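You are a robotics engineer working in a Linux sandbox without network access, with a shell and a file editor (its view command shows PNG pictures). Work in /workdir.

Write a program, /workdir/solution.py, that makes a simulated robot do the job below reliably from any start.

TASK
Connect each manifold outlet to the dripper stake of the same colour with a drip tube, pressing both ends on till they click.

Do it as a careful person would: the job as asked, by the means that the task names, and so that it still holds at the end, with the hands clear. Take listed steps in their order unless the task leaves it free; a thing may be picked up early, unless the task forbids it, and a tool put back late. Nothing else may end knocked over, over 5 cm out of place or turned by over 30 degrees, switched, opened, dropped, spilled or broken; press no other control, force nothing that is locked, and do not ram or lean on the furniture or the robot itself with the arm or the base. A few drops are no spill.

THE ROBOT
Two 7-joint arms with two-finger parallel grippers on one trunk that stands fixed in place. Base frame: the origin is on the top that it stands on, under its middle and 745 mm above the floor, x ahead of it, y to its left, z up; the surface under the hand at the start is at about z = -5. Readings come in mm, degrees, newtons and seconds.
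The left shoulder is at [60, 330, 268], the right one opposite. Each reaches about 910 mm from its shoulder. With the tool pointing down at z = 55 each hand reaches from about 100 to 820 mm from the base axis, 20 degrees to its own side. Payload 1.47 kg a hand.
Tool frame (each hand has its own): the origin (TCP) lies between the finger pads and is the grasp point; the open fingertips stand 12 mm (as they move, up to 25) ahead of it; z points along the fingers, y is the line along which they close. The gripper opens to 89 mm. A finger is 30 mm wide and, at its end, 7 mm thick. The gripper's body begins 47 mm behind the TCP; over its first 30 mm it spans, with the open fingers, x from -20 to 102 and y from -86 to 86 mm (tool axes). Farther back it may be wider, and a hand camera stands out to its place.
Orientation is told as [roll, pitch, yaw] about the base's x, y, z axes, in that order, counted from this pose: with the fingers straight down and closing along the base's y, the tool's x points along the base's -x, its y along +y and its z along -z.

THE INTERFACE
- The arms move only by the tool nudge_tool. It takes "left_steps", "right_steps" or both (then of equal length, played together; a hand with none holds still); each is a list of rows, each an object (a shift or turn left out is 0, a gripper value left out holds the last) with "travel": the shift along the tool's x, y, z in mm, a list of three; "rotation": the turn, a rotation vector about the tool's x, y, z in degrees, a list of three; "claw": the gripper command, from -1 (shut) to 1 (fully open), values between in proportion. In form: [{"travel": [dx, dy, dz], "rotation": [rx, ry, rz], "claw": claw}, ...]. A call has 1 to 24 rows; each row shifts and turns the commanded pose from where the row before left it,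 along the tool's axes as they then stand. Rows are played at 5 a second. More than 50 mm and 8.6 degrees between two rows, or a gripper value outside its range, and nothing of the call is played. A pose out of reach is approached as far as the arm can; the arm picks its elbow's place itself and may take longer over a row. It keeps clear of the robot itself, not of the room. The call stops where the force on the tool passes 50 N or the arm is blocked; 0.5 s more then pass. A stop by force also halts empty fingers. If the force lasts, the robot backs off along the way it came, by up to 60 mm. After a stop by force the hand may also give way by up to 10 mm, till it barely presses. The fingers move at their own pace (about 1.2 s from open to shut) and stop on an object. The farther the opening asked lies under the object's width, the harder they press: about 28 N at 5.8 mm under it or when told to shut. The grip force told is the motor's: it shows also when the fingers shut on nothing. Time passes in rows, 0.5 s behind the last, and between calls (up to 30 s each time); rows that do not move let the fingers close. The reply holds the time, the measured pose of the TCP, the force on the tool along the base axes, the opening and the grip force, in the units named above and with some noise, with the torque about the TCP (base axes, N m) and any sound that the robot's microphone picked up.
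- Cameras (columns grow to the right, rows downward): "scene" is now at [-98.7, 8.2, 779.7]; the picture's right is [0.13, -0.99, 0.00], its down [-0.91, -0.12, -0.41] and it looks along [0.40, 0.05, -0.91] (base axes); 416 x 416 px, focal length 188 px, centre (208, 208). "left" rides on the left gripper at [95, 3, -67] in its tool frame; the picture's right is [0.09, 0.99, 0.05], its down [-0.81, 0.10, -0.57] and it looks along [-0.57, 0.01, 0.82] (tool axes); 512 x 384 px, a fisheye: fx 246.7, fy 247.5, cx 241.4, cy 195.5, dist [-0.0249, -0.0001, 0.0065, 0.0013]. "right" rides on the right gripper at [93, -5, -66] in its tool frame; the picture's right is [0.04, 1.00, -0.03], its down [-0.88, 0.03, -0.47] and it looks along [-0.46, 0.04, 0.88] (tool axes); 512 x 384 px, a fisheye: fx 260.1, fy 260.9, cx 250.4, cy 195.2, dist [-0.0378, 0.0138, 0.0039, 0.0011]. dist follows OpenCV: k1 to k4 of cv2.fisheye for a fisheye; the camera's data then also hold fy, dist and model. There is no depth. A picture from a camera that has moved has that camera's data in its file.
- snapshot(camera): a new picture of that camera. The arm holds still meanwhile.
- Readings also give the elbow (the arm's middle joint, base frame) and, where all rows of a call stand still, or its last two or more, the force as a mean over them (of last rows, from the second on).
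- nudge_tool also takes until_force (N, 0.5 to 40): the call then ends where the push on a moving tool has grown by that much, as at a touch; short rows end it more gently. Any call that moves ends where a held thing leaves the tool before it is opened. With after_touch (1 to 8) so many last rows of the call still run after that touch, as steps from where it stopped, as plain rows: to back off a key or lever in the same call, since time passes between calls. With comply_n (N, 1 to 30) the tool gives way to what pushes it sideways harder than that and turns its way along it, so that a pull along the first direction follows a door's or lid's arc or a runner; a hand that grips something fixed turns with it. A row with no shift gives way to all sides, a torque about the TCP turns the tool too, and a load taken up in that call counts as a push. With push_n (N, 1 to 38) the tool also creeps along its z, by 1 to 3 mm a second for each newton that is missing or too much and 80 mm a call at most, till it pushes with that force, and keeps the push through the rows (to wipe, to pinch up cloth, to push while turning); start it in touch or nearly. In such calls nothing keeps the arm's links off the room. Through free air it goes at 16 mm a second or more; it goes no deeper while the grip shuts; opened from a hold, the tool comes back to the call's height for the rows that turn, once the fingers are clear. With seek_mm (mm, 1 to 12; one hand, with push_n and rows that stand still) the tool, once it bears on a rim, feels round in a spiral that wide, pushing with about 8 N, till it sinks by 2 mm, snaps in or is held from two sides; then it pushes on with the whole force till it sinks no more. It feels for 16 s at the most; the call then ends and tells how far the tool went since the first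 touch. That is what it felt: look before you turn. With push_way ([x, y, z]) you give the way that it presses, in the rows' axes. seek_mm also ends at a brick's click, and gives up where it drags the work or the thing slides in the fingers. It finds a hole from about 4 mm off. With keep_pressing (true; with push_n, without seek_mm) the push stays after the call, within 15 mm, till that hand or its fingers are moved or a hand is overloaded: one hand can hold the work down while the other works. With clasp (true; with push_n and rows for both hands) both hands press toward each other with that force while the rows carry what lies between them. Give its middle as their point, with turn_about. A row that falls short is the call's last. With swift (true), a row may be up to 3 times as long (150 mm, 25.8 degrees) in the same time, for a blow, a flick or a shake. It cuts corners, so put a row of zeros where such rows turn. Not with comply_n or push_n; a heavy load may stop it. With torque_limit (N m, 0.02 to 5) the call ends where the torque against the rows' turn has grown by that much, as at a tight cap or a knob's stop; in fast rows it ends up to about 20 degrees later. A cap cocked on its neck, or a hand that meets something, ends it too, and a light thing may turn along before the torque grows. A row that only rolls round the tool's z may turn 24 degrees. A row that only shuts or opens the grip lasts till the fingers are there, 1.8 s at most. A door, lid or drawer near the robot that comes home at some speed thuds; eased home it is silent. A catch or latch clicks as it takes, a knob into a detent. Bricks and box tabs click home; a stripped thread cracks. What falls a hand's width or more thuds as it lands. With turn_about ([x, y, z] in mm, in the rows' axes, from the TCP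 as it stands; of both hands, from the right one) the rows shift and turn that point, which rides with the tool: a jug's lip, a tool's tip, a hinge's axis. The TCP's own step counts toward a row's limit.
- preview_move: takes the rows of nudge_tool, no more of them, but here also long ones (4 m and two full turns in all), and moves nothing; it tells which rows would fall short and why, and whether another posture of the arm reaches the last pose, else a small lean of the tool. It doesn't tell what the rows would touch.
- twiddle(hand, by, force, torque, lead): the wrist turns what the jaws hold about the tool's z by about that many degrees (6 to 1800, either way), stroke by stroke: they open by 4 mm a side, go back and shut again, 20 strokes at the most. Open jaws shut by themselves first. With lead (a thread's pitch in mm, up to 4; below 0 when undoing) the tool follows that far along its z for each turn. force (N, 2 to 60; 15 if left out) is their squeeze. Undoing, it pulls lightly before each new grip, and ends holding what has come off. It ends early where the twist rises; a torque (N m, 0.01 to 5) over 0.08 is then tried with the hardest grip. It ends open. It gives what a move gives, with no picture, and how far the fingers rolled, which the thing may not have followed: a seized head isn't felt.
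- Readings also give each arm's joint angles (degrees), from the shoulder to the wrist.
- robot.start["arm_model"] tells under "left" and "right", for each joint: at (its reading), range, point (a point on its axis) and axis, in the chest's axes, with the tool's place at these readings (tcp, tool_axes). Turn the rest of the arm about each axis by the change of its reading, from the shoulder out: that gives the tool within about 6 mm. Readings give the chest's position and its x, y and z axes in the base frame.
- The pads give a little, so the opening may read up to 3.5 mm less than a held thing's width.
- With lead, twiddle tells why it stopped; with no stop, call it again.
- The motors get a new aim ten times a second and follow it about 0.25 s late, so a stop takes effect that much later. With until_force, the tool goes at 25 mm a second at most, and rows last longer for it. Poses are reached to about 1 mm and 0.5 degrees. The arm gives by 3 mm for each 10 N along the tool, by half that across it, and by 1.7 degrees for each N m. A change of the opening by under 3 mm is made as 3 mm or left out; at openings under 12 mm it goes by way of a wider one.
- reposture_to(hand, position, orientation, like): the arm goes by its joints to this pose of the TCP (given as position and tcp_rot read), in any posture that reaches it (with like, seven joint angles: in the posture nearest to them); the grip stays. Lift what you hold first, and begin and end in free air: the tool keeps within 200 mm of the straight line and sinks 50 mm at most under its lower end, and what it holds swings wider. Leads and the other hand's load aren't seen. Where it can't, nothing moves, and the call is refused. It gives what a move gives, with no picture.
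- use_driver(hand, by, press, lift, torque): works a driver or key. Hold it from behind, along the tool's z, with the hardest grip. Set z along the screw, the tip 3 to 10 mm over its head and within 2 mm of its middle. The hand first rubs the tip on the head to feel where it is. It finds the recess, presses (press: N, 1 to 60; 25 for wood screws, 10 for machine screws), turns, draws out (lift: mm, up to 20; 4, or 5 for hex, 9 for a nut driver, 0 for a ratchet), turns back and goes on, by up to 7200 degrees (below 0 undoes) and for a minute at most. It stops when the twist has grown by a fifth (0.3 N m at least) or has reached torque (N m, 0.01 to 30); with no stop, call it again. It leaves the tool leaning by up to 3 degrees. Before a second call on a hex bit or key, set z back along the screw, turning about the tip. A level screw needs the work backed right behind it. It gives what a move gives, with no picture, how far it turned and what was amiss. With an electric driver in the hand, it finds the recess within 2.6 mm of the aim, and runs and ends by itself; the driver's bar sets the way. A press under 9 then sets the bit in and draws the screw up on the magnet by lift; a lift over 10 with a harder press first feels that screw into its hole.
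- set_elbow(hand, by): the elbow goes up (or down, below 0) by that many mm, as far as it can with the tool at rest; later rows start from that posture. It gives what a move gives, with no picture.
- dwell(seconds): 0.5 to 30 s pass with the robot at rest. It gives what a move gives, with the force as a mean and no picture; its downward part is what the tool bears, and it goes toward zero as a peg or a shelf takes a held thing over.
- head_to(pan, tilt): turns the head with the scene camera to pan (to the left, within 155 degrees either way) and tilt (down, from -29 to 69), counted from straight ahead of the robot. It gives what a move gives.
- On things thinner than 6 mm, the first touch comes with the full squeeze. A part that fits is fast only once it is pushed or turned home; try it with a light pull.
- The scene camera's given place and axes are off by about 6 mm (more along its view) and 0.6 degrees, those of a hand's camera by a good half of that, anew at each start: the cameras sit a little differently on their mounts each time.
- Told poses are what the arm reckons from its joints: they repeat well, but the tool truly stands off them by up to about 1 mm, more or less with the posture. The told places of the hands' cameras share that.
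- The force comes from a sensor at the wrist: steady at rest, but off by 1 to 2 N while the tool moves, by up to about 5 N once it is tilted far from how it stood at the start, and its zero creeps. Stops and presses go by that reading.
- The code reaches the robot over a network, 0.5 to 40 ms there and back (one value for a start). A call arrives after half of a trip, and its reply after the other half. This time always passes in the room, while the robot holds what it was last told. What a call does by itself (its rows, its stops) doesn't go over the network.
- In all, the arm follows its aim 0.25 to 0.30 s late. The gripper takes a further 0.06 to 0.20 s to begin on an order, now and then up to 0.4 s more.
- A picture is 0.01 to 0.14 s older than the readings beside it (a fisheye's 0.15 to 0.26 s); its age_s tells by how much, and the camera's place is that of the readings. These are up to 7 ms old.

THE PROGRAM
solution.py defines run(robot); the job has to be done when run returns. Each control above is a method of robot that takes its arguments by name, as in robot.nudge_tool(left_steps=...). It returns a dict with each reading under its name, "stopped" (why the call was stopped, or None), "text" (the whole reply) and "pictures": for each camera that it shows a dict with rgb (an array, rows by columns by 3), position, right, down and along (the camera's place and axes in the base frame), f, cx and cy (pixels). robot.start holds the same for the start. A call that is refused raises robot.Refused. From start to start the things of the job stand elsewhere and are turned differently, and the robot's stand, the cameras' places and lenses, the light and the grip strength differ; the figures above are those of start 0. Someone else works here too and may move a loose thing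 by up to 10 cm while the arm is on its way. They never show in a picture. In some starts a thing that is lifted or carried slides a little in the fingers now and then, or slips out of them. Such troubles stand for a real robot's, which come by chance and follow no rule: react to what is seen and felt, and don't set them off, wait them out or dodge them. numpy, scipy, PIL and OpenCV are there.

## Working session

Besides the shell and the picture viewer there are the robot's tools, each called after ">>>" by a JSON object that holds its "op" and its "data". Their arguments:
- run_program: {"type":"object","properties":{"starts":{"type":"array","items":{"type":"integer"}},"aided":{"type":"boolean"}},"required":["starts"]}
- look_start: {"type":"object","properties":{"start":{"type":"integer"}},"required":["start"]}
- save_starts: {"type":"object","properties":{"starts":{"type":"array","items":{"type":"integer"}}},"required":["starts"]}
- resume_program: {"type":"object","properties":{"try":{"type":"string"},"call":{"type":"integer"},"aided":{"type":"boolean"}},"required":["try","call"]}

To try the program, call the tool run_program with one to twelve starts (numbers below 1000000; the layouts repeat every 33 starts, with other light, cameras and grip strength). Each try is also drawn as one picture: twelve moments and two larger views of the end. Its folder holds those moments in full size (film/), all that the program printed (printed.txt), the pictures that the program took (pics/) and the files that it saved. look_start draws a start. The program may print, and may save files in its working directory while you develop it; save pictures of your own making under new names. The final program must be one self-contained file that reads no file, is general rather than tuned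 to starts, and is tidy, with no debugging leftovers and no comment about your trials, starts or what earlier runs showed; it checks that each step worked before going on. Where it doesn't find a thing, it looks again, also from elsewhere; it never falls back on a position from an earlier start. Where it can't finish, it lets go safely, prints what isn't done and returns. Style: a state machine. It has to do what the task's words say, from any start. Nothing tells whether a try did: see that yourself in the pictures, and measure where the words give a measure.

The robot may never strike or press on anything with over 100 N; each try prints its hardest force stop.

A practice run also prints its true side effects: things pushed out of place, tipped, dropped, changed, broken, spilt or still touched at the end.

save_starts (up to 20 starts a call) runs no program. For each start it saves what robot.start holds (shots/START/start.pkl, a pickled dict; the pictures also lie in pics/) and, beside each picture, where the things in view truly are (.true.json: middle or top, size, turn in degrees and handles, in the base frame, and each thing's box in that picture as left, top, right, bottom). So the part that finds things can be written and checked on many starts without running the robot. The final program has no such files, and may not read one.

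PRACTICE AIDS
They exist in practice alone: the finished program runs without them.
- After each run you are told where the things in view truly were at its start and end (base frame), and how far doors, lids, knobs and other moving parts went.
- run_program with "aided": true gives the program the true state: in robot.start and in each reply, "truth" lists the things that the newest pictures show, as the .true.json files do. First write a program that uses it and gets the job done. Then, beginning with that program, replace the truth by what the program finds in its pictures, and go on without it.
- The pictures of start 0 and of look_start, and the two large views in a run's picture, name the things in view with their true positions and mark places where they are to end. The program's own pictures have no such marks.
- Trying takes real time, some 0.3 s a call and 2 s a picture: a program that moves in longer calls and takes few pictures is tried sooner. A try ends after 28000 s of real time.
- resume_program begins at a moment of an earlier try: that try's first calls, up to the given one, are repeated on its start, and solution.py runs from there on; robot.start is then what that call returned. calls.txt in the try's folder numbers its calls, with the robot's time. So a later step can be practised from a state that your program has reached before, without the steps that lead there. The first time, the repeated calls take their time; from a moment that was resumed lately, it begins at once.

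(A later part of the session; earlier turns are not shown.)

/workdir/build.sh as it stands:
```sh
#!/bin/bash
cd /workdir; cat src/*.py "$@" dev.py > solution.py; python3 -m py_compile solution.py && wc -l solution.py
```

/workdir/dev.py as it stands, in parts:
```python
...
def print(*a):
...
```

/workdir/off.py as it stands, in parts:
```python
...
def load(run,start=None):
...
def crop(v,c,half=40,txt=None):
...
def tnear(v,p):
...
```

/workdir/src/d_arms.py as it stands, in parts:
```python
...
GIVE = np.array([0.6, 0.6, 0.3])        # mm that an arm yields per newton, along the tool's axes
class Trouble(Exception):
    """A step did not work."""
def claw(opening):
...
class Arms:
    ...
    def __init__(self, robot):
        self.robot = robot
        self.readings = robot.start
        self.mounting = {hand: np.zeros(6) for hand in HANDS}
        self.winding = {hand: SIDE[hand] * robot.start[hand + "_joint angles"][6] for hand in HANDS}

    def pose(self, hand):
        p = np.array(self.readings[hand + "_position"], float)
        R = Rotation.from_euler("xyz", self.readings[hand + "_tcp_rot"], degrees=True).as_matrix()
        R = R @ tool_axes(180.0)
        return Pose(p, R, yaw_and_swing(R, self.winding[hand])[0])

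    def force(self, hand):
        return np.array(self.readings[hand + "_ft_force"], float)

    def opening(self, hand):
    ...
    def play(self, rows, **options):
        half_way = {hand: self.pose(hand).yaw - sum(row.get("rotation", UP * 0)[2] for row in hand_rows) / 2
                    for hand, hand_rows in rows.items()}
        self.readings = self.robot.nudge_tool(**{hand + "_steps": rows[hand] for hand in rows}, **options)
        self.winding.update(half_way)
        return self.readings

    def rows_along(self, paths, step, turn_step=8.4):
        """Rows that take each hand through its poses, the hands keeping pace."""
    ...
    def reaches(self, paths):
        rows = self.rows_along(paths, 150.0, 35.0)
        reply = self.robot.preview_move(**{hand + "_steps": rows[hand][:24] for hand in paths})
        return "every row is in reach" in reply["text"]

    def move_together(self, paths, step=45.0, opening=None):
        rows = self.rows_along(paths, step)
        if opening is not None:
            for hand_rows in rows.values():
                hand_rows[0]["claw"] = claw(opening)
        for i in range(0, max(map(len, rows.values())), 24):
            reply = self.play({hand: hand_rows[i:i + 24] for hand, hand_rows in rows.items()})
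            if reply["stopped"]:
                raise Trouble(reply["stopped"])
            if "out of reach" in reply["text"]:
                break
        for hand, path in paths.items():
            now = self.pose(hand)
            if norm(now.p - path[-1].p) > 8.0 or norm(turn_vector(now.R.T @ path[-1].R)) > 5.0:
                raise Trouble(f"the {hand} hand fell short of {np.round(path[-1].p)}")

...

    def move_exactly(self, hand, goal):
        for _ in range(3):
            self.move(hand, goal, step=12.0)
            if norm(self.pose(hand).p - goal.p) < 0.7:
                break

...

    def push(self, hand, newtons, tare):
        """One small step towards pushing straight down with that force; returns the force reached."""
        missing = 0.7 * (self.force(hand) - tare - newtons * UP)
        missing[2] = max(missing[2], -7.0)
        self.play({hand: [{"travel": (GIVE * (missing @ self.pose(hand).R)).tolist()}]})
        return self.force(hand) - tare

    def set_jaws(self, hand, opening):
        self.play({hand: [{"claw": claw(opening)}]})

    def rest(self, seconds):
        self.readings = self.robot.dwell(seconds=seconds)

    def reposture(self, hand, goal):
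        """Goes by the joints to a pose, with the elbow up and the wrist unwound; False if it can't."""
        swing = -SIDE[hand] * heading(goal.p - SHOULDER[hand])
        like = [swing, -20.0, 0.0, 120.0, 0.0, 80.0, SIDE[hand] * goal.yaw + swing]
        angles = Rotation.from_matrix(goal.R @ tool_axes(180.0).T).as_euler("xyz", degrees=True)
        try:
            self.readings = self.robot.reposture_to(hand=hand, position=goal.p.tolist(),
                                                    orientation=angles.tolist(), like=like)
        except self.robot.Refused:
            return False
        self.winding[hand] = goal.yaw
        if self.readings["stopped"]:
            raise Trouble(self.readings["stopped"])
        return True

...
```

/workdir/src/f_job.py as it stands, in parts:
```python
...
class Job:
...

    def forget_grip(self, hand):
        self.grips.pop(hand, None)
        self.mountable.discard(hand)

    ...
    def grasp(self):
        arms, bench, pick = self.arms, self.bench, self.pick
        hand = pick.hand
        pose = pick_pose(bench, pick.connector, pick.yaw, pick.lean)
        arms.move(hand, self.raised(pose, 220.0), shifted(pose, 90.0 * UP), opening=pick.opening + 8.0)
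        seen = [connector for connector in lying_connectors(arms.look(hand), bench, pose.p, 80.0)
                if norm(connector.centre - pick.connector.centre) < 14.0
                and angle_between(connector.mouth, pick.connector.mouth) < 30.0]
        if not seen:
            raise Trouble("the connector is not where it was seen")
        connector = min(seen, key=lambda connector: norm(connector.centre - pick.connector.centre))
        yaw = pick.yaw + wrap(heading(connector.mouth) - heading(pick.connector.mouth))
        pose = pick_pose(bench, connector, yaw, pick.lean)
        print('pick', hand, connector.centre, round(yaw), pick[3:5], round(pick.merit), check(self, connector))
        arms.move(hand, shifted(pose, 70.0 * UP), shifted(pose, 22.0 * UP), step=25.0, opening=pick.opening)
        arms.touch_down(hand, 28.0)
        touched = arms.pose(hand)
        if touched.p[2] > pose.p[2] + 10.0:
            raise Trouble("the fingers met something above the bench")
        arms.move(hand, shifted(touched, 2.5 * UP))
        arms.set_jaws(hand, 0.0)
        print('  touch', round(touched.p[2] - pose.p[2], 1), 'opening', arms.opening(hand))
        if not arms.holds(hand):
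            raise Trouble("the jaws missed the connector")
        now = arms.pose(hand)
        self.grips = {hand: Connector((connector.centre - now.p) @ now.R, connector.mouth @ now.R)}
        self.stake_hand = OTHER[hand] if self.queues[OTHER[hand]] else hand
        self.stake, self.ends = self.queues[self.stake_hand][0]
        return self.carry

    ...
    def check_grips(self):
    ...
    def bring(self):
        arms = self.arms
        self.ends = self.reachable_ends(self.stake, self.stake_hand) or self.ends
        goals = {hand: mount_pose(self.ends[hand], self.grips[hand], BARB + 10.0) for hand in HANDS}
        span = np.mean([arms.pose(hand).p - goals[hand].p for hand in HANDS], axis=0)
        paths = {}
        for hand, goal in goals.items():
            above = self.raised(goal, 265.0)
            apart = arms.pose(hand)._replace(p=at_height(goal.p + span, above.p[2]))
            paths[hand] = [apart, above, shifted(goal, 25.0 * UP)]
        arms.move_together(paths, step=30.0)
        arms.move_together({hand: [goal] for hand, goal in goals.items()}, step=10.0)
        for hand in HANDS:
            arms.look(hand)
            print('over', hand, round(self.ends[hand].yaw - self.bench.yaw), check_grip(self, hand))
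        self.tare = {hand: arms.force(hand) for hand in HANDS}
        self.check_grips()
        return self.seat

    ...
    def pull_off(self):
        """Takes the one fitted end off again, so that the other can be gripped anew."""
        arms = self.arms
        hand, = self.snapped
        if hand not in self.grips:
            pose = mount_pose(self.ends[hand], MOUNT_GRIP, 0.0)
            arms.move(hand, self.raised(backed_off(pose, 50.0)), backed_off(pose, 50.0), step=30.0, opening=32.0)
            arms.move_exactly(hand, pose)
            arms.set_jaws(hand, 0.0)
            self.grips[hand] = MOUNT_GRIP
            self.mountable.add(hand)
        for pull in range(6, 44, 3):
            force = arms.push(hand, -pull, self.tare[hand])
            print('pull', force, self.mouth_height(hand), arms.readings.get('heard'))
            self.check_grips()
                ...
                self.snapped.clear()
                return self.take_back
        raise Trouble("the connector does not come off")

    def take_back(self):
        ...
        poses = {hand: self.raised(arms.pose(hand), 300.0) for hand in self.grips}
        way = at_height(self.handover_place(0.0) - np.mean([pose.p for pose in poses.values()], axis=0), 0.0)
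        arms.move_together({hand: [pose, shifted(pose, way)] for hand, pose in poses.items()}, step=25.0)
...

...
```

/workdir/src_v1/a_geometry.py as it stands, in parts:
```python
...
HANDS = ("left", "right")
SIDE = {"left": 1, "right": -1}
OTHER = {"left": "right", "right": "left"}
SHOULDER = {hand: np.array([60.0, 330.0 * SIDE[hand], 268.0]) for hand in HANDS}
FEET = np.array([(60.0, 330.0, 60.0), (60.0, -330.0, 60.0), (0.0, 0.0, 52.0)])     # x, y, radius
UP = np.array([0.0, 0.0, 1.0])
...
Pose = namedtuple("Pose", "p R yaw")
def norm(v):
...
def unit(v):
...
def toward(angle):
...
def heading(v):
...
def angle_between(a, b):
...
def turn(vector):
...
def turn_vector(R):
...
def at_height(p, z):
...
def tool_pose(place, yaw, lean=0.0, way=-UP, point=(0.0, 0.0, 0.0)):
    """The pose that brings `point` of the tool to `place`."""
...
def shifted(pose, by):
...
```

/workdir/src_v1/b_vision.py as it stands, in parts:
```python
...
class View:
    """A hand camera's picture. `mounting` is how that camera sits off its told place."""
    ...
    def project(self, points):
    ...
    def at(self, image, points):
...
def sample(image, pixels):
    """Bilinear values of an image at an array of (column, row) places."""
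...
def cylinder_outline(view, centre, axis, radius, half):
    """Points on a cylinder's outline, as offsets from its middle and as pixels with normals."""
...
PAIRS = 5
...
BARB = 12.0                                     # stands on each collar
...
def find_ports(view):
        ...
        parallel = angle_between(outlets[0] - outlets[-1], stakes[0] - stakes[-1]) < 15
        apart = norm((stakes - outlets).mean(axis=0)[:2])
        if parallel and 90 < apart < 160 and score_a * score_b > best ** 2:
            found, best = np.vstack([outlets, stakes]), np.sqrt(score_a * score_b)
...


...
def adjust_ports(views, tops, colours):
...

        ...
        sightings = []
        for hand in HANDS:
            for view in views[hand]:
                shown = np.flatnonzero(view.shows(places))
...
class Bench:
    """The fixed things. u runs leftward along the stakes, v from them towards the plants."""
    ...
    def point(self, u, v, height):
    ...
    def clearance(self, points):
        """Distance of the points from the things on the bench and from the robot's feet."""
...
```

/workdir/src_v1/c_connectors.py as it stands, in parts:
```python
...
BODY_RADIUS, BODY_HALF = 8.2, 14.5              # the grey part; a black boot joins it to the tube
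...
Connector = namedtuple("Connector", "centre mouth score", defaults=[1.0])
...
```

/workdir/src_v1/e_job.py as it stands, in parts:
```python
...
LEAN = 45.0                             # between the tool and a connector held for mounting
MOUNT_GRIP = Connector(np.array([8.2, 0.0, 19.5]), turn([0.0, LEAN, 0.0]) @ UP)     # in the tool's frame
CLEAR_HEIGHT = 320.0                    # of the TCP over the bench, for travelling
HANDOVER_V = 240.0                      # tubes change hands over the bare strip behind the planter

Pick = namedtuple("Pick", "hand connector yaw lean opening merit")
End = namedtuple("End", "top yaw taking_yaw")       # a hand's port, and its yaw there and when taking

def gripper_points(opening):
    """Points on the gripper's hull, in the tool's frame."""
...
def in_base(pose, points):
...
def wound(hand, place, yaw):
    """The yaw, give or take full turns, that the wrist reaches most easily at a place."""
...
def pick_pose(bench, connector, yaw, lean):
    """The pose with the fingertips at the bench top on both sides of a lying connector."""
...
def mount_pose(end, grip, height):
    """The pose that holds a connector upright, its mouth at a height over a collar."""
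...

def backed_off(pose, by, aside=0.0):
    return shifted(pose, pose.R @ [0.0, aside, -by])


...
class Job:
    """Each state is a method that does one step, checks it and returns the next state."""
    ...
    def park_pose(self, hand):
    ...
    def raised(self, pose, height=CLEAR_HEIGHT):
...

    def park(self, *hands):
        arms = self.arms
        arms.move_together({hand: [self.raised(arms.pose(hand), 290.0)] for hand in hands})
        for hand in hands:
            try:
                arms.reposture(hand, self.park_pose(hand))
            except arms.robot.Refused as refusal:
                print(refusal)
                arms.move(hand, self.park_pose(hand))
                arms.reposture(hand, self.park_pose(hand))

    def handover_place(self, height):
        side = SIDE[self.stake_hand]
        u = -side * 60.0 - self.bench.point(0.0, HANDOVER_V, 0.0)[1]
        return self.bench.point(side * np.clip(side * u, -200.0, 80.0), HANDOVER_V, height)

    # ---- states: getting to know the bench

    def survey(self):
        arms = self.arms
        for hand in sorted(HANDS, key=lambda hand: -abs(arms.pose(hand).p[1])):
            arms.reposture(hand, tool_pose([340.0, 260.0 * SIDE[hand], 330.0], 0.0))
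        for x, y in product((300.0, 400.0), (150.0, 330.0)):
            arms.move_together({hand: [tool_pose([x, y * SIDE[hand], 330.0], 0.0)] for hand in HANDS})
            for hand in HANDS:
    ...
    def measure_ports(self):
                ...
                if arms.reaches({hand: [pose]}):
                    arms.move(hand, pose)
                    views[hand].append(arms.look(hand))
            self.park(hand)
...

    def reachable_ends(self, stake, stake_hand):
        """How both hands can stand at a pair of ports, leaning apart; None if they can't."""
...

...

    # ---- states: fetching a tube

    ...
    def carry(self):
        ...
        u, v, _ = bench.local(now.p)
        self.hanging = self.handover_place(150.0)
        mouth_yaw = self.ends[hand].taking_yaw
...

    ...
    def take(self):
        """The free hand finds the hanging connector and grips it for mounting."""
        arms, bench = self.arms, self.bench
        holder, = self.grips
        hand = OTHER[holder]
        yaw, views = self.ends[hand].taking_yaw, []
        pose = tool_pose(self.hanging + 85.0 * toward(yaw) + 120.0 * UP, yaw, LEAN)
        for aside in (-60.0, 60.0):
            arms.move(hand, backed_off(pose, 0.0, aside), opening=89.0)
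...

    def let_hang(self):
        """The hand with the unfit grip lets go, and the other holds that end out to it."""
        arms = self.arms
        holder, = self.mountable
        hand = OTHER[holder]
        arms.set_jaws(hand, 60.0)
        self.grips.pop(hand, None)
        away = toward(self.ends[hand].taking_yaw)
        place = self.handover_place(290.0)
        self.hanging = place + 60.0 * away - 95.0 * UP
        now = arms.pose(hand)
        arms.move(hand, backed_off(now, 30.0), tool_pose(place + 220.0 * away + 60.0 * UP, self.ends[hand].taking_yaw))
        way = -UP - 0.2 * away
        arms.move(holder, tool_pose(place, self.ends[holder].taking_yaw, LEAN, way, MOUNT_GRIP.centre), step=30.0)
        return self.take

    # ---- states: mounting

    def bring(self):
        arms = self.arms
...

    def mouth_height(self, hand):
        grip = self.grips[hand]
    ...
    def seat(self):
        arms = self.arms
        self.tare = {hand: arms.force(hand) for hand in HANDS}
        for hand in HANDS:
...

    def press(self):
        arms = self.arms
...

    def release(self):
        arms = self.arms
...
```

```bash
cd /workdir && cat > t7.py <<'E'
exec(open('off.py').read())
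def dump(run,start,a,b,hand):
    A,V=load(run,start)
    j=max(i for i in range(a) if A.log[i][3]['state']=='bring' and A.log[i][0]=='dwell'); r0=A.log[j][2]
    F0=np.array(r0[hand+'_ft_force']); T0=np.array(r0[hand+'_torque'])
    print('--',run,start,hand)
    for i in range(a-1,b):
        n,k,r,note=A.log[i]
        if hand+'_steps' not in k: continue
        A.readings=r; P=A.pose(hand); g=Connector(*note['grips'][hand]); top=note['ends'][hand][0]
        m=in_base(P,g.centre+BODY_HALF*g.mouth); F=A.force(hand)-F0; T=np.array(r[hand+'_torque'])-T0
        M=1000*T-np.cross(top+8*UP-P.p,F); B=np.array([toward(note['ends'][hand][1]),P.R[:,1],UP])
        print(i+1,'off',B@(m-top),'tilt',np.degrees(B[:2]@(P.R@g.mouth)),'F',(B@F).round(),'M',(B@M).round(),r.get('heard') or '')
if __name__=='__main__':
    dump(23,2,227,254,'right'); dump(23,5,128,154,'left'); dump(23,2,319,338,'left'); dump(23,2,432,453,'right')
E
python3 t7.py | awk 'NR<9 || (NR>14 && NR<21) || (NR>22 && NR<32) || (NR>37&&NR<44) || NR>46' | tr -s ' '
```

```text
-- 23 2 right
227 off [-0.1 -0.3 5.8] tilt [-1. 0.] F [ 0. -1. 1.] M [-63. 85. 33.] 
235 off [-0.1 -0.3 5.9] tilt [-1.4 0. ] F [-4. -1. 11.] M [-52. 122. 50.] 
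236 off [-0.1 -0.2 5.8] tilt [-1.6 0. ] F [-5. -2. 20.] M [-56. 99. 56.] 
237 off [-0.2 -0.2 5.4] tilt [-1.6 0. ] F [-6. 1. 25.] M [-39. 101. 48.] 
238 off [-0.3 -0.2 5. ] tilt [-1.6 -0. ] F [-6. 0. 31.] M [-77. 121. 81.] 
239 off [-0.5 -0.2 3.3] tilt [-1.3 0. ] F [-4. 0. 30.] M [-30. 134. 40.] 
240 off [-0.5 -0.2 3.3] tilt [-1.4 -0. ] F [-5. -1. 37.] M [-15. 181. 22.] 
247 off [-0.6 -0.1 2.4] tilt [-0.9 -0. ] F [-1. 0. 36.] M [-28. 209. 56.] 
248 off [-0.6 0. 2.3] tilt [-0.9 -0. ] F [-1. 2. 36.] M [ -2. 193. 41.] 
249 off [-0.7 -0.3 2.1] tilt [0.5 0. ] F [13. 6. -8.] M [-86. 37. 107.] 
250 off [-0.8 -0.4 2.1] tilt [-0.3 0. ] F [ 5. -2. 4.] M [-144. 106. 105.] 
251 off [-0.8 -0.4 2.1] tilt [-0.3 0. ] F [5. 1. 1.] M [-83. 92. 57.] 
252 off [-0.6 -0.1 2.1] tilt [-0.4 -0. ] F [ 4. 0. -2.] M [-138. 117. 82.] 
-- 23 5 left
128 off [-2.7 1. 6.5] tilt [ 0. -0.] F [-0. 0. 1.] M [-14. -29. 9.] 
132 off [-2.7 1. 6.5] tilt [-0.2 -0. ] F [ 1. -3. 6.] M [-53. -34. 36.] 
133 off [-2.7 1.1 6.6] tilt [-0.6 -0. ] F [-1. -1. 10.] M [-50. -12. 5.] 
134 off [-2.7 1. 6.5] tilt [-0.8 -0. ] F [ 1. -1. 16.] M [-31. -46. 6.] 
135 off [-2.7 1.1 6.2] tilt [-1.1 0. ] F [ 1. -3. 22.] M [-59. -35. 29.] 
136 off [-2.6 0.7 5.7] tilt [-1.5 -0. ] F [-0. -1. 25.] M [-32. -56. 7.] 
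137 off [-2.6 0.8 5.2] tilt [-1.7 0. ] F [ 1. -1. 30.] M [ -9. -109. -14.] 
138 off [-2.7 1. 4.6] tilt [-2.1 0. ] F [-1. -1. 33.] M [-41. -59. -4.] 
145 off [-2.6 0.9 4.3] tilt [-2.3 0. ] F [ 0. -0. 37.] M [-40. -66. -7.] 
146 off [-2.3 0.9 2.9] tilt [-1.2 -0. ] F [-4. 7. 9.] M [ -29. -173. -25.] 
147 off [-2.1 0.9 2.9] tilt [-0.6 0. ] F [-2. 4. 2.] M [ -85. -154. 12.] 
148 off [-2.1 1. 2.8] tilt [-0.4 -0. ] F [-1. 1. 3.] M [-100. -176. 41.] 
149 off [-2. 0.9 2.8] tilt [-0.1 -0. ] F [ 2. 2. -0.] M [ -90. -206. 13.] 
150 off [-2. 0.9 2.8] tilt [-0.1 -0. ] F [ 1. 2. -2.] M [ -63. -188. -2.] 
154 off [-2.1 0.9 2.8] tilt [-0.1 0. ] F [-1. -1. -2.] M [-52. -12. 14.] 
-- 23 2 left
319 off [ 0.5 -0. 5.5] tilt [-2.2 0. ] F [0. 0. 1.] M [ 9. 25. -1.] 
324 off [ 0.4 -0. 5.6] tilt [-2.4 -0. ] F [ 1. -2. 8.] M [ 37. 35. -27.] 
325 off [0.5 0. 5.5] tilt [-2.7 -0. ] F [ 1. -2. 14.] M [ 33. -5. -13.] 
326 off [0.4 0.2 5.4] tilt [-3.2 0. ] F [ 1. -0. 20.] M [ 53. 42. -28.] 
327 off [0.4 0.3 4.9] tilt [-3.4 0. ] F [ 1. -2. 25.] M [ 44. 73. -31.] 
328 off [0.5 0.2 4.6] tilt [-3.7 0. ] F [ 0. 0. 30.] M [53. 91. -9.] 
329 off [-0. 0.4 2.5] tilt [-3.8 -0. ] F [-2. -0. 31.] M [ 27. 131. -0.] 
330 off [-0.1 0.3 2.5] tilt [-3.9 -0. ] F [-3. 1. 33.] M [ 54. 179. -1.] 
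331 off [-0.2 0.3 2.1] tilt [-3.9 -0. ] F [ 0. 0. 36.] M [ 50. 135. -16.] 
332 off [-0.2 0.4 0.5] tilt [-4. 0.] F [-4. 4. 32.] M [112. 204. -35.] snap
333 off [-0.1 0.3 0.4] tilt [-3. -0.] F [-4. 8. 5.] M [ 29. -13. -14.] 
334 off [-0.3 0.3 0.5] tilt [-2.3 0. ] F [-0. 3. 3.] M [ 5. -23. -9.] 
335 off [-0.2 0.3 0.5] tilt [-2.2 -0. ] F [-0. 1. 0.] M [17. 2. 5.] 
336 off [-0.2 0.3 0.5] tilt [-2. -0.] F [ 1. 2. -5.] M [ 51. -18. -9.] 
337 off [-0.2 0.3 0.5] tilt [-2. 0.] F [ 2. -2. -3.] M [16. 45. -6.] 
338 off [-0.2 0.3 0.5] tilt [-2. 0.] F [ 1. 0. -4.] M [ 51. 44. -24.] 
-- 23 2 right
432 off [-1.4 -0. 5.1] tilt [-1.2 -0. ] F [-0. 0. 0.] M [-9. 7. 20.] 
446 off [-1.3 -0. 5.1] tilt [-1.3 -0. ] F [-1. -2. 7.] M [16. 26. -1.] 
447 off [-1.3 -0. 5. ] tilt [-1.5 0. ] F [-2. -2. 13.] M [22. 24. -5.] 
448 off [-1.4 0.1 4.9] tilt [-1.7 -0. ] F [-2. -3. 18.] M [29. 15. -1.] 
449 off [-1.4 -0.2 4.1] tilt [-1.8 -0. ] F [-3. -2. 22.] M [45. 5. -9.] 
450 off [-1.4 -0.1 0.5] tilt [-1.8 -0. ] F [-4. 4. 17.] M [ 23. 14. -23.] snap
451 off [-1.3 -0.1 0.1] tilt [-1.3 -0. ] F [-1. 6. 3.] M [-18. -39. -32.] 
452 off [-1.3 -0.1 0.2] tilt [-1. 0.] F [2. 1. 2.] M [ 15. -7. -13.] 
453 off [-1.3 -0.1 0.2] tilt [-1. -0.] F [ 1. 3. -0.] M [15. -9. -0.] 
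```

```bash
cd /workdir && cat > t8.py <<'E'
exec(open('off.py').read())
def held_views(runs):
    out=[]
    for run in runs:
        for d in sorted(glob.glob(f'runs/{run:03d}_*')):
            A,V=load(run,d.split('start')[1])
            for v in V:
                if 13<v.opening<20 and v.note['state'] in('take','bring'):
                    c=in_base(v.tool,MOUNT_GRIP.centre); m=v.tool.R@MOUNT_GRIP.mouth; t=tnear(v,c)
                    if t and norm(t['centre']-c)<25:
                        e=(np.array(t['centre'])+4*m-c)@v.tool.R; v.true=np.array([e@np.cross([0,1,0],MOUNT_GRIP.mouth),e[1],e@MOUNT_GRIP.mouth]); v.ttilt=t.get('tilt',0); v.tag=d[5:]+f':{v.call+1}'; v.t=t
                        v.truth=None; v.readings=None; out.append(v)
    return out
if __name__=='__main__':
    H=held_views([23]); print(len(H))
    ims=[crop(v,Connector(in_base(v.tool,MOUNT_GRIP.centre),v.tool.R@MOUNT_GRIP.mouth),50,f'{v.true}')[:,30:-30] for v in H[::5][:18]]
    while len(ims)%6: ims.append(ims[0]*0)
    cv2.imwrite('v/a.png',np.vstack([np.hstack(ims[i:i+6]) for i in range(0,len(ims),6)]))
E
python3 t8.py
```

```text
92
```

View /workdir/v/a.png

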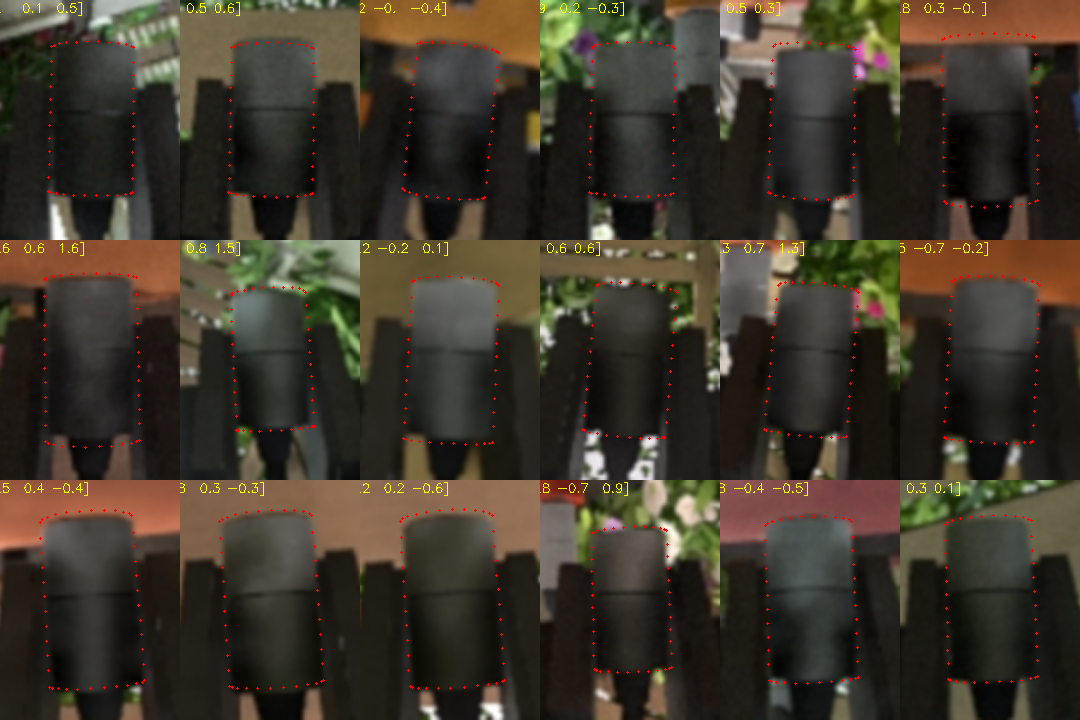

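```bash
cd /workdir && cat > t9.py <<'E'
__name__='x'
exec(open('t8.py').read())
import os
if not os.path.exists('held23.pkl'):
    H=held_views([23]); pickle.dump([{k:(tuple(x) if k=='tool' else x) for k,x in v.__dict__.items() if k!='note'} for v in H],open('held23.pkl','wb'))
H=[]
for d in pickle.load(open('held23.pkl','rb')):
    v=View.__new__(View); v.__dict__.update(d); v.tool=Pose(*v.tool); H.append(v)
def held_connector(view, grip):
    """The held connector's pose in the tool's frame; it can only have slid between the pads."""
    deeper = np.cross([0.0, 1.0, 0.0], grip.mouth)
    slides = np.array(list(product(np.arange(-14.0, 14.1, 0.5), np.arange(-10.0, 10.1, 0.25))))
    centres = grip.centre + slides @ [deeper, grip.mouth]
    outline = cylinder_outline(view, in_base(view.tool, grip.centre), view.tool.R @ grip.mouth, R_, H_)
    pts = R_ * outline.radial + H_ * np.outer(outline.axial, view.tool.R @ grip.mouth)
    px = view.project(in_base(view.tool, centres)[:, None] + pts)
    step = norm(sample(view.rgb, px + 0.7 * outline.normals) - sample(view.rgb, px - 0.7 * outline.normals))
    score = np.sqrt(step).mean(axis=1)
    b = np.argmax(score)
    return slides[b], score[b]
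for R_,H_ in ((8.2,14.5),(8.2,14.0),(8.0,14.0)):
    E=[]
    for v in H:
        s,sc=held_connector(v,MOUNT_GRIP); E.append(np.r_[s-v.true[[0,2]],sc])
    E=np.array(E); print(R_,H_,'med',np.median(E,0),'std',E.std(0),'mad',1.48*np.median(np.abs(E-np.median(E,0)),0),'nominal mad',1.48*np.median(np.abs([v.true for v in H]),0))
for v,e in zip(H,E):
    if abs(e[0]-np.median(E[:,0]))>3 or abs(v.true[0])>3: print(v.tag,v.true,e)
E
python3 t9.py
```

```text
8.2 14.5 med [-3.1 -0.4  4.5] std [3.4 2.  0.5] mad [3.1 0.6 0.5] nominal mad [1.5 0.5 0.7]
8.2 14.0 med [-0.4 -0.6  4.3] std [4.1 2.9 0.5] mad [2.9 0.7 0.5] nominal mad [1.5 0.5 0.7]
8.0 14.0 med [ 0.6 -0.4  4.4] std [3.8 2.5 0.5] mad [3.1 0.6 0.5] nominal mad [1.5 0.5 0.7]
023_start0:97 [-0.   0.1  0.5] [ 5.5 -1.   4.5]
023_start0:115 [ 0.8 -0.6 -0.3] [5.2 0.8 3.3]
023_start0:122 [1.6 0.2 0.1] [5.4 0.1 3.9]
023_start0:124 [-1.2 -0.5  0.2] [ 5.7 -0.4  4.9]
023_start0:183 [-2.4  0.1  0.1] [ 3.9 -0.4  4. ]
023_start0:199 [0.1 0.5 0.6] [ 6.4 -0.1  4.3]
023_start0:206 [-2.  -0.1 -0.1] [ 4.5 -0.1  3.9]
023_start0:208 [0.6 0.1 0.2] [ 7.9 -0.2  4.3]
023_start0:276 [ 1.3  0.2 -0.1] [ 6.7 -0.7  4.4]
023_start0:292 [ 1.3 -0.4  0.1] [ 3.7 -0.4  3.3]
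023_start0:302 [ 1.8  0.1 -0.1] [ 6.7 -0.7  4.2]
023_start0:354 [ 0.3  0.3 -0.1] [ 6.2 -0.2  4.5]
023_start0:372 [ 1.2 -0.1 -1.4] [-3.2 -8.6  3.8]
023_start0:379 [ 0.3 -0.5 -1. ] [5.2 0.2 4.2]
023_start0:381 [ 0.9  0.2 -0.3] [ 4.6 -0.5  3.6]
023_start0:552 [-12.7   0.   -1.6] [ 3.2 -0.6  4.2]
023_start10:139 [0.1 0.3 0.3] [-13.6  -9.5   4. ]
023_start13:120 [-5.8 -0.2  0.6] [-2.7 -0.8  4. ]
023_start13:126 [ 2.  -0.2  0. ] [-3.  -0.8  4.4]
023_start13:128 [-4.8  0.3 -0. ] [-1.2  0.   4.8]
023_start13:147 [-5.1 -0.3 -0.3] [-0.9  0.   4.8]
023_start13:213 [-1.9 -0.1  0.8] [11.4 -9.   4.2]
023_start13:220 [2.7 0.4 0.2] [-2.7 -1.   4.2]
023_start13:286 [-0.  -0.2  0.1] [-3.5 -0.4  4.1]
023_start13:302 [-0.2 -1.   1.5] [ 14.2 -11.5   4.1]
023_start13:309 [ 0.6 -0.8  0.6] [-4.1 -0.1  4.6]
023_start13:311 [0.1 0.4 0.1] [-2.6 -0.6  5. ]
023_start13:373 [1.5 0.8 1.5] [-3.5 -1.5  4.8]
023_start13:395 [1.4 0.4 0.6] [-4.4 -0.9  4.4]
023_start2:124 [-5.3  0.7 -3.6] [ 5.8 -1.4  3.9]
023_start2:131 [-5.9  1.7 -3.6] [-1.1 -0.9  4.9]
023_start2:221 [0.7 0.4 0.8] [-2.7 -0.   4.3]
023_start2:307 [ 0.3 -0.1 -0.3] [-2.8  9.6  4. ]
023_start2:426 [ 1.5 -0.7 -0.2] [-2.5 -0.1  4. ]
023_start3:359 [-0.6 -0.2  1. ] [10.1 -0.2  4.8]
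023_start5:117 [ 1.7  0.1 -0.1] [-7.2 -9.9  4.7]
```

```bash
cd /workdir && python3 - <<'E'
def sub(p,a,b,count=1):
    s=open(p).read(); assert a in s,(p,a); open(p,'w').write(s.replace(a,b,count))
def between(p,a,b,new):
    s=open(p).read(); i=s.index(a); j=s.index(b,i); open(p,'w').write(s[:i]+new+s[j:])
open('ed.py','w').write('''def sub(p,a,b,count=1):
    p='/workdir/'+p; s=open(p).read(); assert a in s,(p,a); open(p,'w').write(s.replace(a,b,count))
def span(p,a,b,new):
    p='/workdir/'+p; s=open(p).read(); i=s.index(a); j=s.index(b,i) if b else len(s); open(p,'w').write(s[:i]+new+s[j:])
GEO,VIS,CON,ARM,GRP,JOB=('src/'+n+'.py' for n in 'a_geometry b_vision c_connectors d_arms e_grips f_job'.split())
''')
E
python3 - <<'E'
import sys; sys.path.insert(0,'/workdir')
from ed import *
sub(VIS,'''        apart = norm((stakes - outlets).mean(axis=0)[:2])
        if parallel and 90 < apart < 160 and score_a * score_b > best ** 2:''','''        apart = (stakes - outlets).mean(axis=0)[:2]
        facing = abs(heading(stakes[0] - stakes[-1]) - 90) < 45 and abs(heading(apart)) < 45
        if parallel and facing and 90 < norm(apart) < 160 and score_a * score_b > best ** 2:''')

sub(ARM,'''    def force(self, hand):
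        return np.array(self.readings[hand + "_ft_force"], float)
''','''    def load(self, hand):
        """The force (N) and the torque (N mm) on the tool."""
        return np.array([self.readings[hand + "_ft_force"], self.readings[hand + "_torque"]]) * [[1.0], [1e3]]
''')
span(ARM,'    def push(self','    def set_jaws','''    def push(self, hand, newtons, tare, pivot):
        """A small step towards pushing straight down with that force, giving way to any other load."""
        now = self.pose(hand)
        force, torque = self.load(hand) - tare
        missing = 0.75 * (force - newtons * UP)
        missing[2] = max(missing[2], -7.0)
        moment = (torque - np.cross(pivot - now.p, force)) @ now.R[:, 1]
        tilt = np.sign(moment) * np.clip((abs(moment) - 30.0 - abs(force[2])) / 45.0, 0.0, 2.5)
        lever = (pivot - now.p) @ now.R
        travel = GIVE * (missing @ now.R) + lever - turn([0.0, tilt, 0.0]) @ lever
        self.play({hand: [{"travel": travel.tolist(), "rotation": [0.0, float(tilt), 0.0]}]})
        return (self.load(hand) - tare)[0]

''')
span(ARM,'    def move_together','    def move_exactly','''    def move_together(self, paths, step=45.0, opening=None, must_arrive=True):
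        rows = self.rows_along(paths, step)
        if opening is not None:
            for hand_rows in rows.values():
                hand_rows[0]["claw"] = claw(opening)
        for i in range(0, max(map(len, rows.values())), 24):
            reply = self.play({hand: hand_rows[i:i + 24] for hand, hand_rows in rows.items()})
            if reply["stopped"]:
                raise Trouble(reply["stopped"])
            if "out of reach" in reply["text"]:
                break
        for hand, path in paths.items():
            if must_arrive and not self.is_at(hand, path[-1]):
                raise Trouble(f"the {hand} hand fell short of {np.round(path[-1].p)}")

    def is_at(self, hand, pose):
        now = self.pose(hand)
        return norm(now.p - pose.p) < 8.0 and norm(turn_vector(now.R.T @ pose.R)) < 5.0

    def move(self, hand, *path, **options):
        self.move_together({hand: list(path)}, **options)

''')
sub(ARM,'''        rows = self.rows_along(paths, 150.0, 35.0)
        reply = self.robot.preview_move(**{hand + "_steps": rows[hand][:24] for hand in paths})''','''        rows = self.rows_along(paths, 200.0, 45.0)
        reply = self.robot.preview_move(**{hand + "_steps": rows[hand][:24] for hand in paths})
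        self.why = reply["text"]''')
sub(ARM,'''        self.readings = robot.start
''','''        self.readings = robot.start
        self.sounds = Counter()
''')
sub(ARM,'''    def pose(self, hand):''','''    def take_in(self, reply):
        self.readings = reply
        self.sounds.update(sound for sound in ("snap", "click", "pop") if sound in str(reply.get("heard")))

    def pose(self, hand):''')
sub(ARM,'self.readings = self.robot.nudge_tool(**{hand + "_steps": rows[hand] for hand in rows}, **options)','self.take_in(self.robot.nudge_tool(**{hand + "_steps": rows[hand] for hand in rows}, **options))')
sub(ARM,'self.readings = self.robot.dwell(seconds=seconds)','self.take_in(self.robot.dwell(seconds=seconds))')
sub(ARM,'''self.readings = self.robot.reposture_to(hand=hand, position=goal.p.tolist(),
                                                    orientation=angles.tolist(), like=like)''','''self.take_in(self.robot.reposture_to(hand=hand, position=goal.p.tolist(),
                                                 orientation=angles.tolist(), like=like))''')

sub(GRP,'HANDOVER_V = 240.0 ','HANDOVER_V = 230.0 ')
sub(GRP,'''def backed_off(''','''def outlet_stances(bench, hand, top):
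    """Ways for a hand to stand at an outlet, leaning towards the robot, as (cost, End), best first."""
    stances = []
    for swing in (-10.0, 10.0, -30.0, 30.0, -50.0, 50.0, -65.0, 65.0):
        yaw = bench.yaw + 180.0 + swing
        gripper = top[:2] + np.outer((120.0, 190.0), toward(yaw)[:2])
        yaw = wound(hand, at_height(gripper[-1], 0.0), yaw)
        own, other, mast = (norm(gripper - at[:2]) for at in (SHOULDER[hand], SHOULDER[OTHER[hand]], FEET[2]))
        cost = 0.4 * abs(swing) + max(0.0, 230.0 - own[-1]) + 0.5 * max(0.0, own[-1] - 520.0)
        cost += 0.6 * max(0.0, 230.0 - other.min()) + 0.4 * max(0.0, 60.0 - mast.min())
        inward = -SIDE[hand] * (yaw - bench.yaw)
        taking = -SIDE[hand] * (np.clip(inward, 175.0, 190.0) if inward > 0 else max(inward, -140.0))
        stances.append((cost, End(top, yaw, bench.yaw + taking)))
    return sorted(stances, key=lambda stance: stance[0])


def backed_off(''')

span(JOB,'    def park(self','    def forget_grip','''    def park(self, *hands):
        arms = self.arms
        arms.move_together({hand: [self.raised(arms.pose(hand), 300.0)] for hand in hands}, must_arrive=False)
        for hand in sorted(hands, key=lambda hand: arms.pose(hand).p[0]):
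            now = arms.pose(hand)
            if now.p[2] < self.bench.z + 270.0:
                arms.move(hand, self.raised(tool_pose(now.p + [50.0, 0.0, 0.0], now.yaw), 300.0), must_arrive=False)
            if not arms.reposture(hand, self.park_pose(hand)):
                print('reposture refused', hand)
                arms.move(hand, self.park_pose(hand), must_arrive=False)
                arms.reposture(hand, self.park_pose(hand))

    def withdraw(self, *hands):
        """The hands let go of what they hold, back out from under the tubes and park."""
        arms, paths = self.arms, {}
        arms.play({hand: [{"claw": claw(np.clip(arms.opening(hand), 32.0, 89.0))}] for hand in hands})
        for hand in hands:
            self.forget_grip(hand)
            ways = ([backed_off(arms.pose(hand), by)] for by in (160.0, 120.0, 80.0))
            paths[hand] = next((way for way in ways if arms.reaches({hand: way})), [backed_off(arms.pose(hand), 50.0)])
        arms.move_together(paths, step=20.0, must_arrive=False)
        self.park(*hands)

''')
span(JOB,'    def handover_place','    def mouth_height','''    def handover(self, holder, grip, ends, stake_hand):
        """How a hand holds out a tube: its pose, where the free end hangs, and the yaw to take that."""
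        bench, taker, mountable = self.bench, OTHER[holder], grip is MOUNT_GRIP
        side = SIDE[stake_hand if mountable else taker]         # of the hand that leans sideways
        u = -side * 60.0 - bench.point(0.0, HANDOVER_V, 0.0)[1]
        place = bench.point(side * np.clip(side * u, -200.0, 80.0), HANDOVER_V, 0.0)
        if mountable and holder == stake_hand:
            way = ROLL[0] * bench.v - ROLL[1] * UP
            pose = tool_pose(place + ROLL[2] * bench.v + ROLL[3] * UP, ends[holder].taking_yaw, LEAN, way, grip.centre)
            return Handover(pose, place + 200.0 * UP, ends[taker].taking_yaw)
        if mountable:
            yaw = mouth_yaw = ends[holder].taking_yaw
        else:
            mouth_yaw = bench.yaw + (SIDE[holder] * 90.0 if holder == stake_hand else 180.0)
            yaw = wound(holder, place, mouth_yaw + (0.0 if grip.mouth[0] > 0 else 180.0))
        lean = 0.0 if grip.mouth[2] > 0 else np.degrees(np.arctan(-grip.mouth[2] / grip.mouth[0]))
        depth = 205.0 - 80.0 * max(grip.mouth[2], 0.0)
        pose = tool_pose(place + 75.0 * toward(mouth_yaw) + (130.0 + depth) * UP, yaw, lean, point=grip.centre)
        return Handover(pose, place + 130.0 * UP, bench.yaw + SIDE[taker] * 90.0)

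    def mounting_paths(self, poses, ends):
        """For both hands, the way from these poses to just over their ports."""
        goals = {hand: mount_pose(ends[hand], MOUNT_GRIP, BARB + 10.0) for hand in HANDS}
        span = np.mean([poses[hand].p - goals[hand].p for hand in HANDS], axis=0)
        paths = {}
        for hand, goal in goals.items():
            above = self.raised(goal, 265.0)
            apart = tool_pose(at_height(goal.p + span, above.p[2]), ends[hand].taking_yaw, LEAN)
            paths[hand] = [apart, above, shifted(goal, 25.0 * UP), goal]
        return paths

''')
sub(GRP,'End = namedtuple','ROLL = [0.87, 0.5, 80.0, 375.0]\nHandover = namedtuple("Handover", "pose hanging yaw")\nEnd = namedtuple')
span(JOB,'    def reachable_ends','    # ---- states: fetching a tube','''    def stances(self, stake, stake_hand):
        """Ways for both hands to stand at a pair of ports, leaning apart, as (cost, ends)."""
        bench, side, outlet_hand = self.bench, SIDE[stake_hand], OTHER[stake_hand]
        options = [(cost + extra, {outlet_hand: end, stake_hand: End(bench.stakes[stake], bench.yaw + side * yaw,
                                                                     bench.yaw + side * 90.0)})
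                   for cost, end in outlet_stances(bench, outlet_hand, bench.outlets[self.partners[stake]])
                   for extra, yaw in ((0.0, 108.0), (40.0, 102.0))]
        return sorted(options, key=lambda option: option[0])

    def best_stance(self, stake, stake_hand):
        """The first stance that the parked hands reach by way of a handover."""
        for cost, ends in self.stances(stake, stake_hand):
            pose, hanging, yaw = self.handover(stake_hand, MOUNT_GRIP, ends, stake_hand)
            poses = {stake_hand: pose, OTHER[stake_hand]: tool_pose(hanging, yaw, LEAN)}
            paths = {hand: [tool_pose(self.waiting_place(hanging, poses[hand].yaw), poses[hand].yaw), poses[hand],
                            *path[:2], shifted(path[-1], -30.0 * UP), backed_off(path[-1], 40.0)]
                     for hand, path in self.mounting_paths(poses, ends).items()}
            if self.arms.reaches(paths):
                return Pair(stake, ends, cost)
        return Pair(stake, self.stances(stake, stake_hand)[0][1], 1000.0)

    def waiting_place(self, hanging, yaw):
        return at_height(hanging + 190.0 * toward(yaw), self.bench.z + CLEAR_HEIGHT)

    def plan_order(self):
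        """Each hand serves a run of stakes from the middle outward, so that it leans over bare ones."""
        pairs = {key: self.best_stance(*key) for key in product(range(PAIRS), HANDS)}
        print([[round(e.yaw - self.bench.yaw) for e in v.ends.values()] + [round(v.cost)] for k, v in pairs.items()])
        plans = [{"left": [pairs[stake, "left"] for stake in reversed(range(split))],
                  "right": [pairs[stake, "right"] for stake in range(split, PAIRS)]} for split in range(PAIRS + 1)]
        self.queues = min(plans, key=lambda plan: sum(pair.cost for queue in plan.values() for pair in queue))
        return self.find_tube

''')
sub(GRP,'Handover = namedtuple','Pair = namedtuple("Pair", "stake ends cost")\nHandover = namedtuple')
sub(JOB,'self.stake, self.ends = self.queues[self.stake_hand][0]','self.stake, self.ends, _ = self.queues[self.stake_hand][0]')
sub(JOB,'''                    arms.move(hand, pose)
                    views[hand].append''','''                    arms.move(hand, pose, must_arrive=False)
                    views[hand].append''')
span(JOB,'        self.hanging = self.handover_place(150.0)','        lane = ','''        goal = self.handover(hand, grip, self.ends, self.stake_hand).pose
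''')
span(JOB,'        holder, = self.grips\n','        for aside in (-60','''        (holder, grip), = self.grips.items()
        hand, views = OTHER[holder], []
        _, self.hanging, yaw = self.handover(holder, grip, self.ends, self.stake_hand)
        pose = tool_pose(self.hanging + 85.0 * toward(yaw) + 120.0 * UP, yaw, LEAN)
''')
span(JOB,'    def let_hang','    # ---- states: mounting','''    def let_hang(self):
        """The hand with the unfit grip lets go, and the other holds that end out to it."""
        arms = self.arms
        holder, = self.mountable
        hand = OTHER[holder]
        pose, hanging, yaw = self.handover(holder, MOUNT_GRIP, self.ends, self.stake_hand)
        waiting = tool_pose(self.waiting_place(hanging, yaw), yaw)
        if hand in self.grips:
            away = unit(at_height(arms.pose(holder).p - arms.pose(hand).p, 0.0))
            arms.move(holder, self.raised(shifted(arms.pose(holder), 40.0 * away), 220.0), must_arrive=False)
            arms.set_jaws(hand, 60.0)
            self.forget_grip(hand)
            arms.move(hand, shifted(backed_off(arms.pose(hand), 25.0), -70.0 * away), must_arrive=False)
        arms.move(hand, waiting)
        arms.move(holder, pose, step=30.0)
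        self.check_grips()
        return self.take

''')
span(JOB,'        self.ends = self.reachable_ends','        for hand in HANDS:\n            arms.look','''        poses = {hand: arms.pose(hand) for hand in HANDS}
        for _, ends in self.stances(self.stake, self.stake_hand):
            paths = self.mounting_paths(poses, ends)
            same_winding = all(abs(ends[hand].yaw - self.ends[hand].yaw) < 150.0 for hand in HANDS)
            if same_winding and arms.reaches({hand: path + [shifted(path[-1], -30.0 * UP)] for hand, path in paths.items()}):
                self.ends = ends
                break
        paths = self.mounting_paths(poses, self.ends)
        arms.move_together({hand: path[:-1] for hand, path in paths.items()}, step=30.0)
        arms.move_together({hand: path[-1:] for hand, path in paths.items()}, step=10.0)
''')
sub(JOB,'self.tare = {hand: arms.force(hand) for hand in HANDS}','self.tare = {hand: arms.load(hand) for hand in HANDS}')
span(JOB,'    def press(self)','    def release','''    def push(self, hand, newtons, steps):
        """Brings the push on a connector to that force; a sound or a loose connector ends it early."""
        arms, start, sounds = self.arms, self.mouth_height(hand), sum(self.arms.sounds.values())
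        for _ in range(steps):
            force = arms.push(hand, newtons, self.tare[hand], self.ends[hand].top + 8.0 * UP)
            self.trace.append(f'{force[2]:.0f}/{self.mouth_height(hand):.1f}/{angle_between(arms.pose(hand).R[:, 2], -UP) - LEAN:.0f}')
            settled = newtons < 0.0 and norm(force - newtons * UP) < 2.0
            if settled or sum(arms.sounds.values()) > sounds or self.mouth_height(hand) > start + 3.0:
                break

    def press(self):
        """Presses each connector till it clicks, then tries it with a light pull."""
        sounds = self.arms.sounds
        for hand in sorted(self.grips.keys() - self.snapped):
            self.trace = []
            sounds["snap"] = sounds["click"] = 0
            for newtons, steps in ((37.0, 10), (5.0, 5), (38.0, 9), (5.0, 5), (42.0, 9)):
                self.push(hand, newtons, steps)
                if sounds["snap"] or sounds["click"]:
                    home = self.mouth_height(hand)
                    self.trace.append('snap')
                    self.push(hand, -3.0, 7)
                    if self.mouth_height(hand) < home + 2.5:
                        self.snapped.add(hand)
                    break
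            print('press', hand, ' '.join(self.trace))
            if hand not in self.snapped:
                self.mountable.discard(hand)
                raise Trouble("the connector did not snap on")
        return self.release

''')
span(JOB,'        for pull in range(6, 44, 3):','        raise Trouble("the connector does not','''        self.trace = []
        for pull in range(6, 44, 4):
            self.push(hand, -pull, 2)
            self.check_grips()
            if self.mouth_height(hand) > 5.0:
                print('pull', self.trace, arms.sounds)
                self.snapped.clear()
                return self.take_back
''')
sub(JOB,'at_height(self.handover_place(0.0) - ','at_height(self.handover(self.stake_hand, MOUNT_GRIP, self.ends, self.stake_hand).hanging - ')
E
cat > e10.py <<'E'

import re
def _bench(x, y, yaw, z=-5.0):
    o = np.array([x, y, z]); U, Vv = toward(yaw + 90.0), toward(yaw)
    return Bench(np.array([o + u * U - 117 * Vv + 56 * UP for u in np.linspace(98, -98, 5)] + [o + u * U + 97 * UP for u in np.linspace(148, -148, 5)]))
def _why(t):
    if 'every row' in t: return 'ok'
    return ','.join(h[0] + r + w.replace('the arm would meet the ', '').replace('the arm is ', '')[:9] for h, r, w in re.findall(r'(left|right) hand would fall short: [^(]*\(row (\d+): ([^;]*);', t)) + ('+' if 'another posture' in t else '')
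def _report(job, holder, tag):
    arms = job.arms; c = in_base(arms.pose(holder), job.grips[holder].centre); T = arms.robot.snapshot(camera='scene')['truth'] + arms.robot.snapshot(camera=OTHER[holder])['truth']
    seen = []
    for t in T:
        d = np.array(t['centre']) - c
        if 'tube' in t['name'] and t['centre'][2] > 40 and 12 < norm(d) < 300 and all(norm(d - s) > 4 for s in seen):
            seen.append(d)
            print('#', tag, (job.bench.axes @ d).round(), t.get('tilt') if 'corners' not in t else ((np.array(t['corners']) - c) @ job.bench.axes.T).round().astype(int).tolist())
def run(robot):
    job = Job(robot); arms = job.arms; job.partners = [2, 0, 1, 4, 3]
    C = np.array([t['centre'] for t in robot.start['truth'] if t['name'] == 'tube connector'])
    has = lambda p: norm(C[:, :2] - p).min() < 3
    def go(state, until):
        while state.__name__ != until:
            note(job, state.__name__); state = state()
        return state
    def fetch(p, hand):
        global possible_picks
        old = possible_picks
        possible_picks = lambda b, c, t: [k for k in old(b, c, t) if norm(k.connector.centre[:2] - p) < 16 and k.hand == hand]
        go(job.survey, 'take')
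    note(job, 'x')
    if has([229, 55]) or has([444, -30]):      # mount reachability
        for x, y, yaw in ((333, -257, -1), (300, -260, 10), (300, -200, -10), (400, -260, -12), (342, -159, -6), (310, -150, 12), (332, -94, -2), (299, 26, -8), (400, 0, 12), (348, 98, -8), (310, 160, 10), (390, 160, -12)):
            job.bench = _bench(x, y, yaw); job.park(*HANDS); out = []
            for stake, S in product(range(5), HANDS):
                n = len(robot.log); pair = job.best_stance(stake, S)
                out.append(f'{stake}{S[0]}' + (f'{pair.ends[OTHER[S]].yaw - yaw:+.0f}/{pair.cost:.0f}' if pair.cost < 999 else '--') + f'({len(robot.log) - n})')
                if pair.cost > 999: print('why', x, y, stake, S, [(round(e[OTHER[S]].yaw - yaw), _why(l[2]['text'])) for (c, e), l in zip(job.stances(stake, S), robot.log[n:]) if abs(e[S].yaw - yaw) > 105])
            print('map', x, y, yaw, *out)
    elif has([571, 100]) or has([540, 125]):   # crossed ends
        fetch([571, 100], 'left'); _report(job, 'left', 'held'); P = arms.pose('left')
        arms.play({'left': [{'travel': [0, 40, 0]}, {'travel': [0, -80, 0]}, {'travel': [0, 80, 0]}, {'travel': [0, -80, 0]}, {'travel': [0, 40, 0]}]}, swift=True); arms.rest(1.0); _report(job, 'left', 'shake')
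        Q = shifted(P, [-90, 60, 0]); arms.move('left', Q)
        m = P.R @ job.grips['left'].mouth
        for tag, axis in (('tail down 30', 30 * np.cross(m, UP)), ('tail down 60', 60 * np.cross(m, UP)), ('roll+', 60 * m), ('roll-', -60 * m)):
            arms.move('left', Q._replace(R=turn(axis) @ Q.R), must_arrive=False); arms.rest(0.5); arms.move('left', Q, must_arrive=False); arms.rest(0.5); _report(job, 'left', tag)
    else:
        two = has([182, 285]) or has([286, 280])
        if two:
            job.bench = _bench(301, 32, -8, -8); job.park(*HANDS)
            for p, h in (((150, 373, 0), 195), ((182, 285, 0), 237)):
                for flip in (0, 180):
                    out = []
                    for lean in (-55, -45, -32, -18, 0, 18, 32, 45, 55):
                        c = Connector(np.array(p) + 4 * toward(h), toward(h)); pose = pick_pose(job.bench, c, h + flip, lean)
                        pose = pose._replace(yaw=wound('left', in_base(pose, -250 * UP), h + flip))
                        arms.reaches({'left': [job.raised(pose, 220.0), pose]}); out.append(f'{lean}:{_why(arms.why)}/{job.bench.clearance(in_base(pose, gripper_points(30))).min():.0f}')
                    print('near', p, flip, *out)
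        fetch([313, -264] if two else [160, -122], 'right'); _report(job, 'right', 'first'); job.take(); job.let_hang()
        pose, hanging, yaw = job.handover('left', MOUNT_GRIP, job.ends, job.stake_hand); print('# S is', job.stake_hand)
        arms.move('right', tool_pose(hanging + 110 * toward(yaw) + 120 * UP, yaw, LEAN), must_arrive=False)
        for phi in (35, 50, 65, 80):
            ROLL[:2] = np.sin(np.radians(phi)), np.cos(np.radians(phi)); goal = job.handover('left', MOUNT_GRIP, job.ends, job.stake_hand).pose
            arms.move('left', goal, must_arrive=False); arms.rest(1.0); _report(job, 'left', f'roll {phi} {arms.is_at("left", goal)}')
        ROLL[:2] = 0.87, 0.5; job.let_hang(); job.take()
        job.mountable.discard('left'); job.let_hang(); arms.rest(1.0); _report(job, 'right', 'O holds'); job.take(); job.bring(); job.seat()
        job.snapped.add('right'); job.press(); job.snapped.discard('right'); job.pull_off(); go(job.take_back, 'find_tube')
E
./build.sh e10.py
```

```text
1342 solution.py
```

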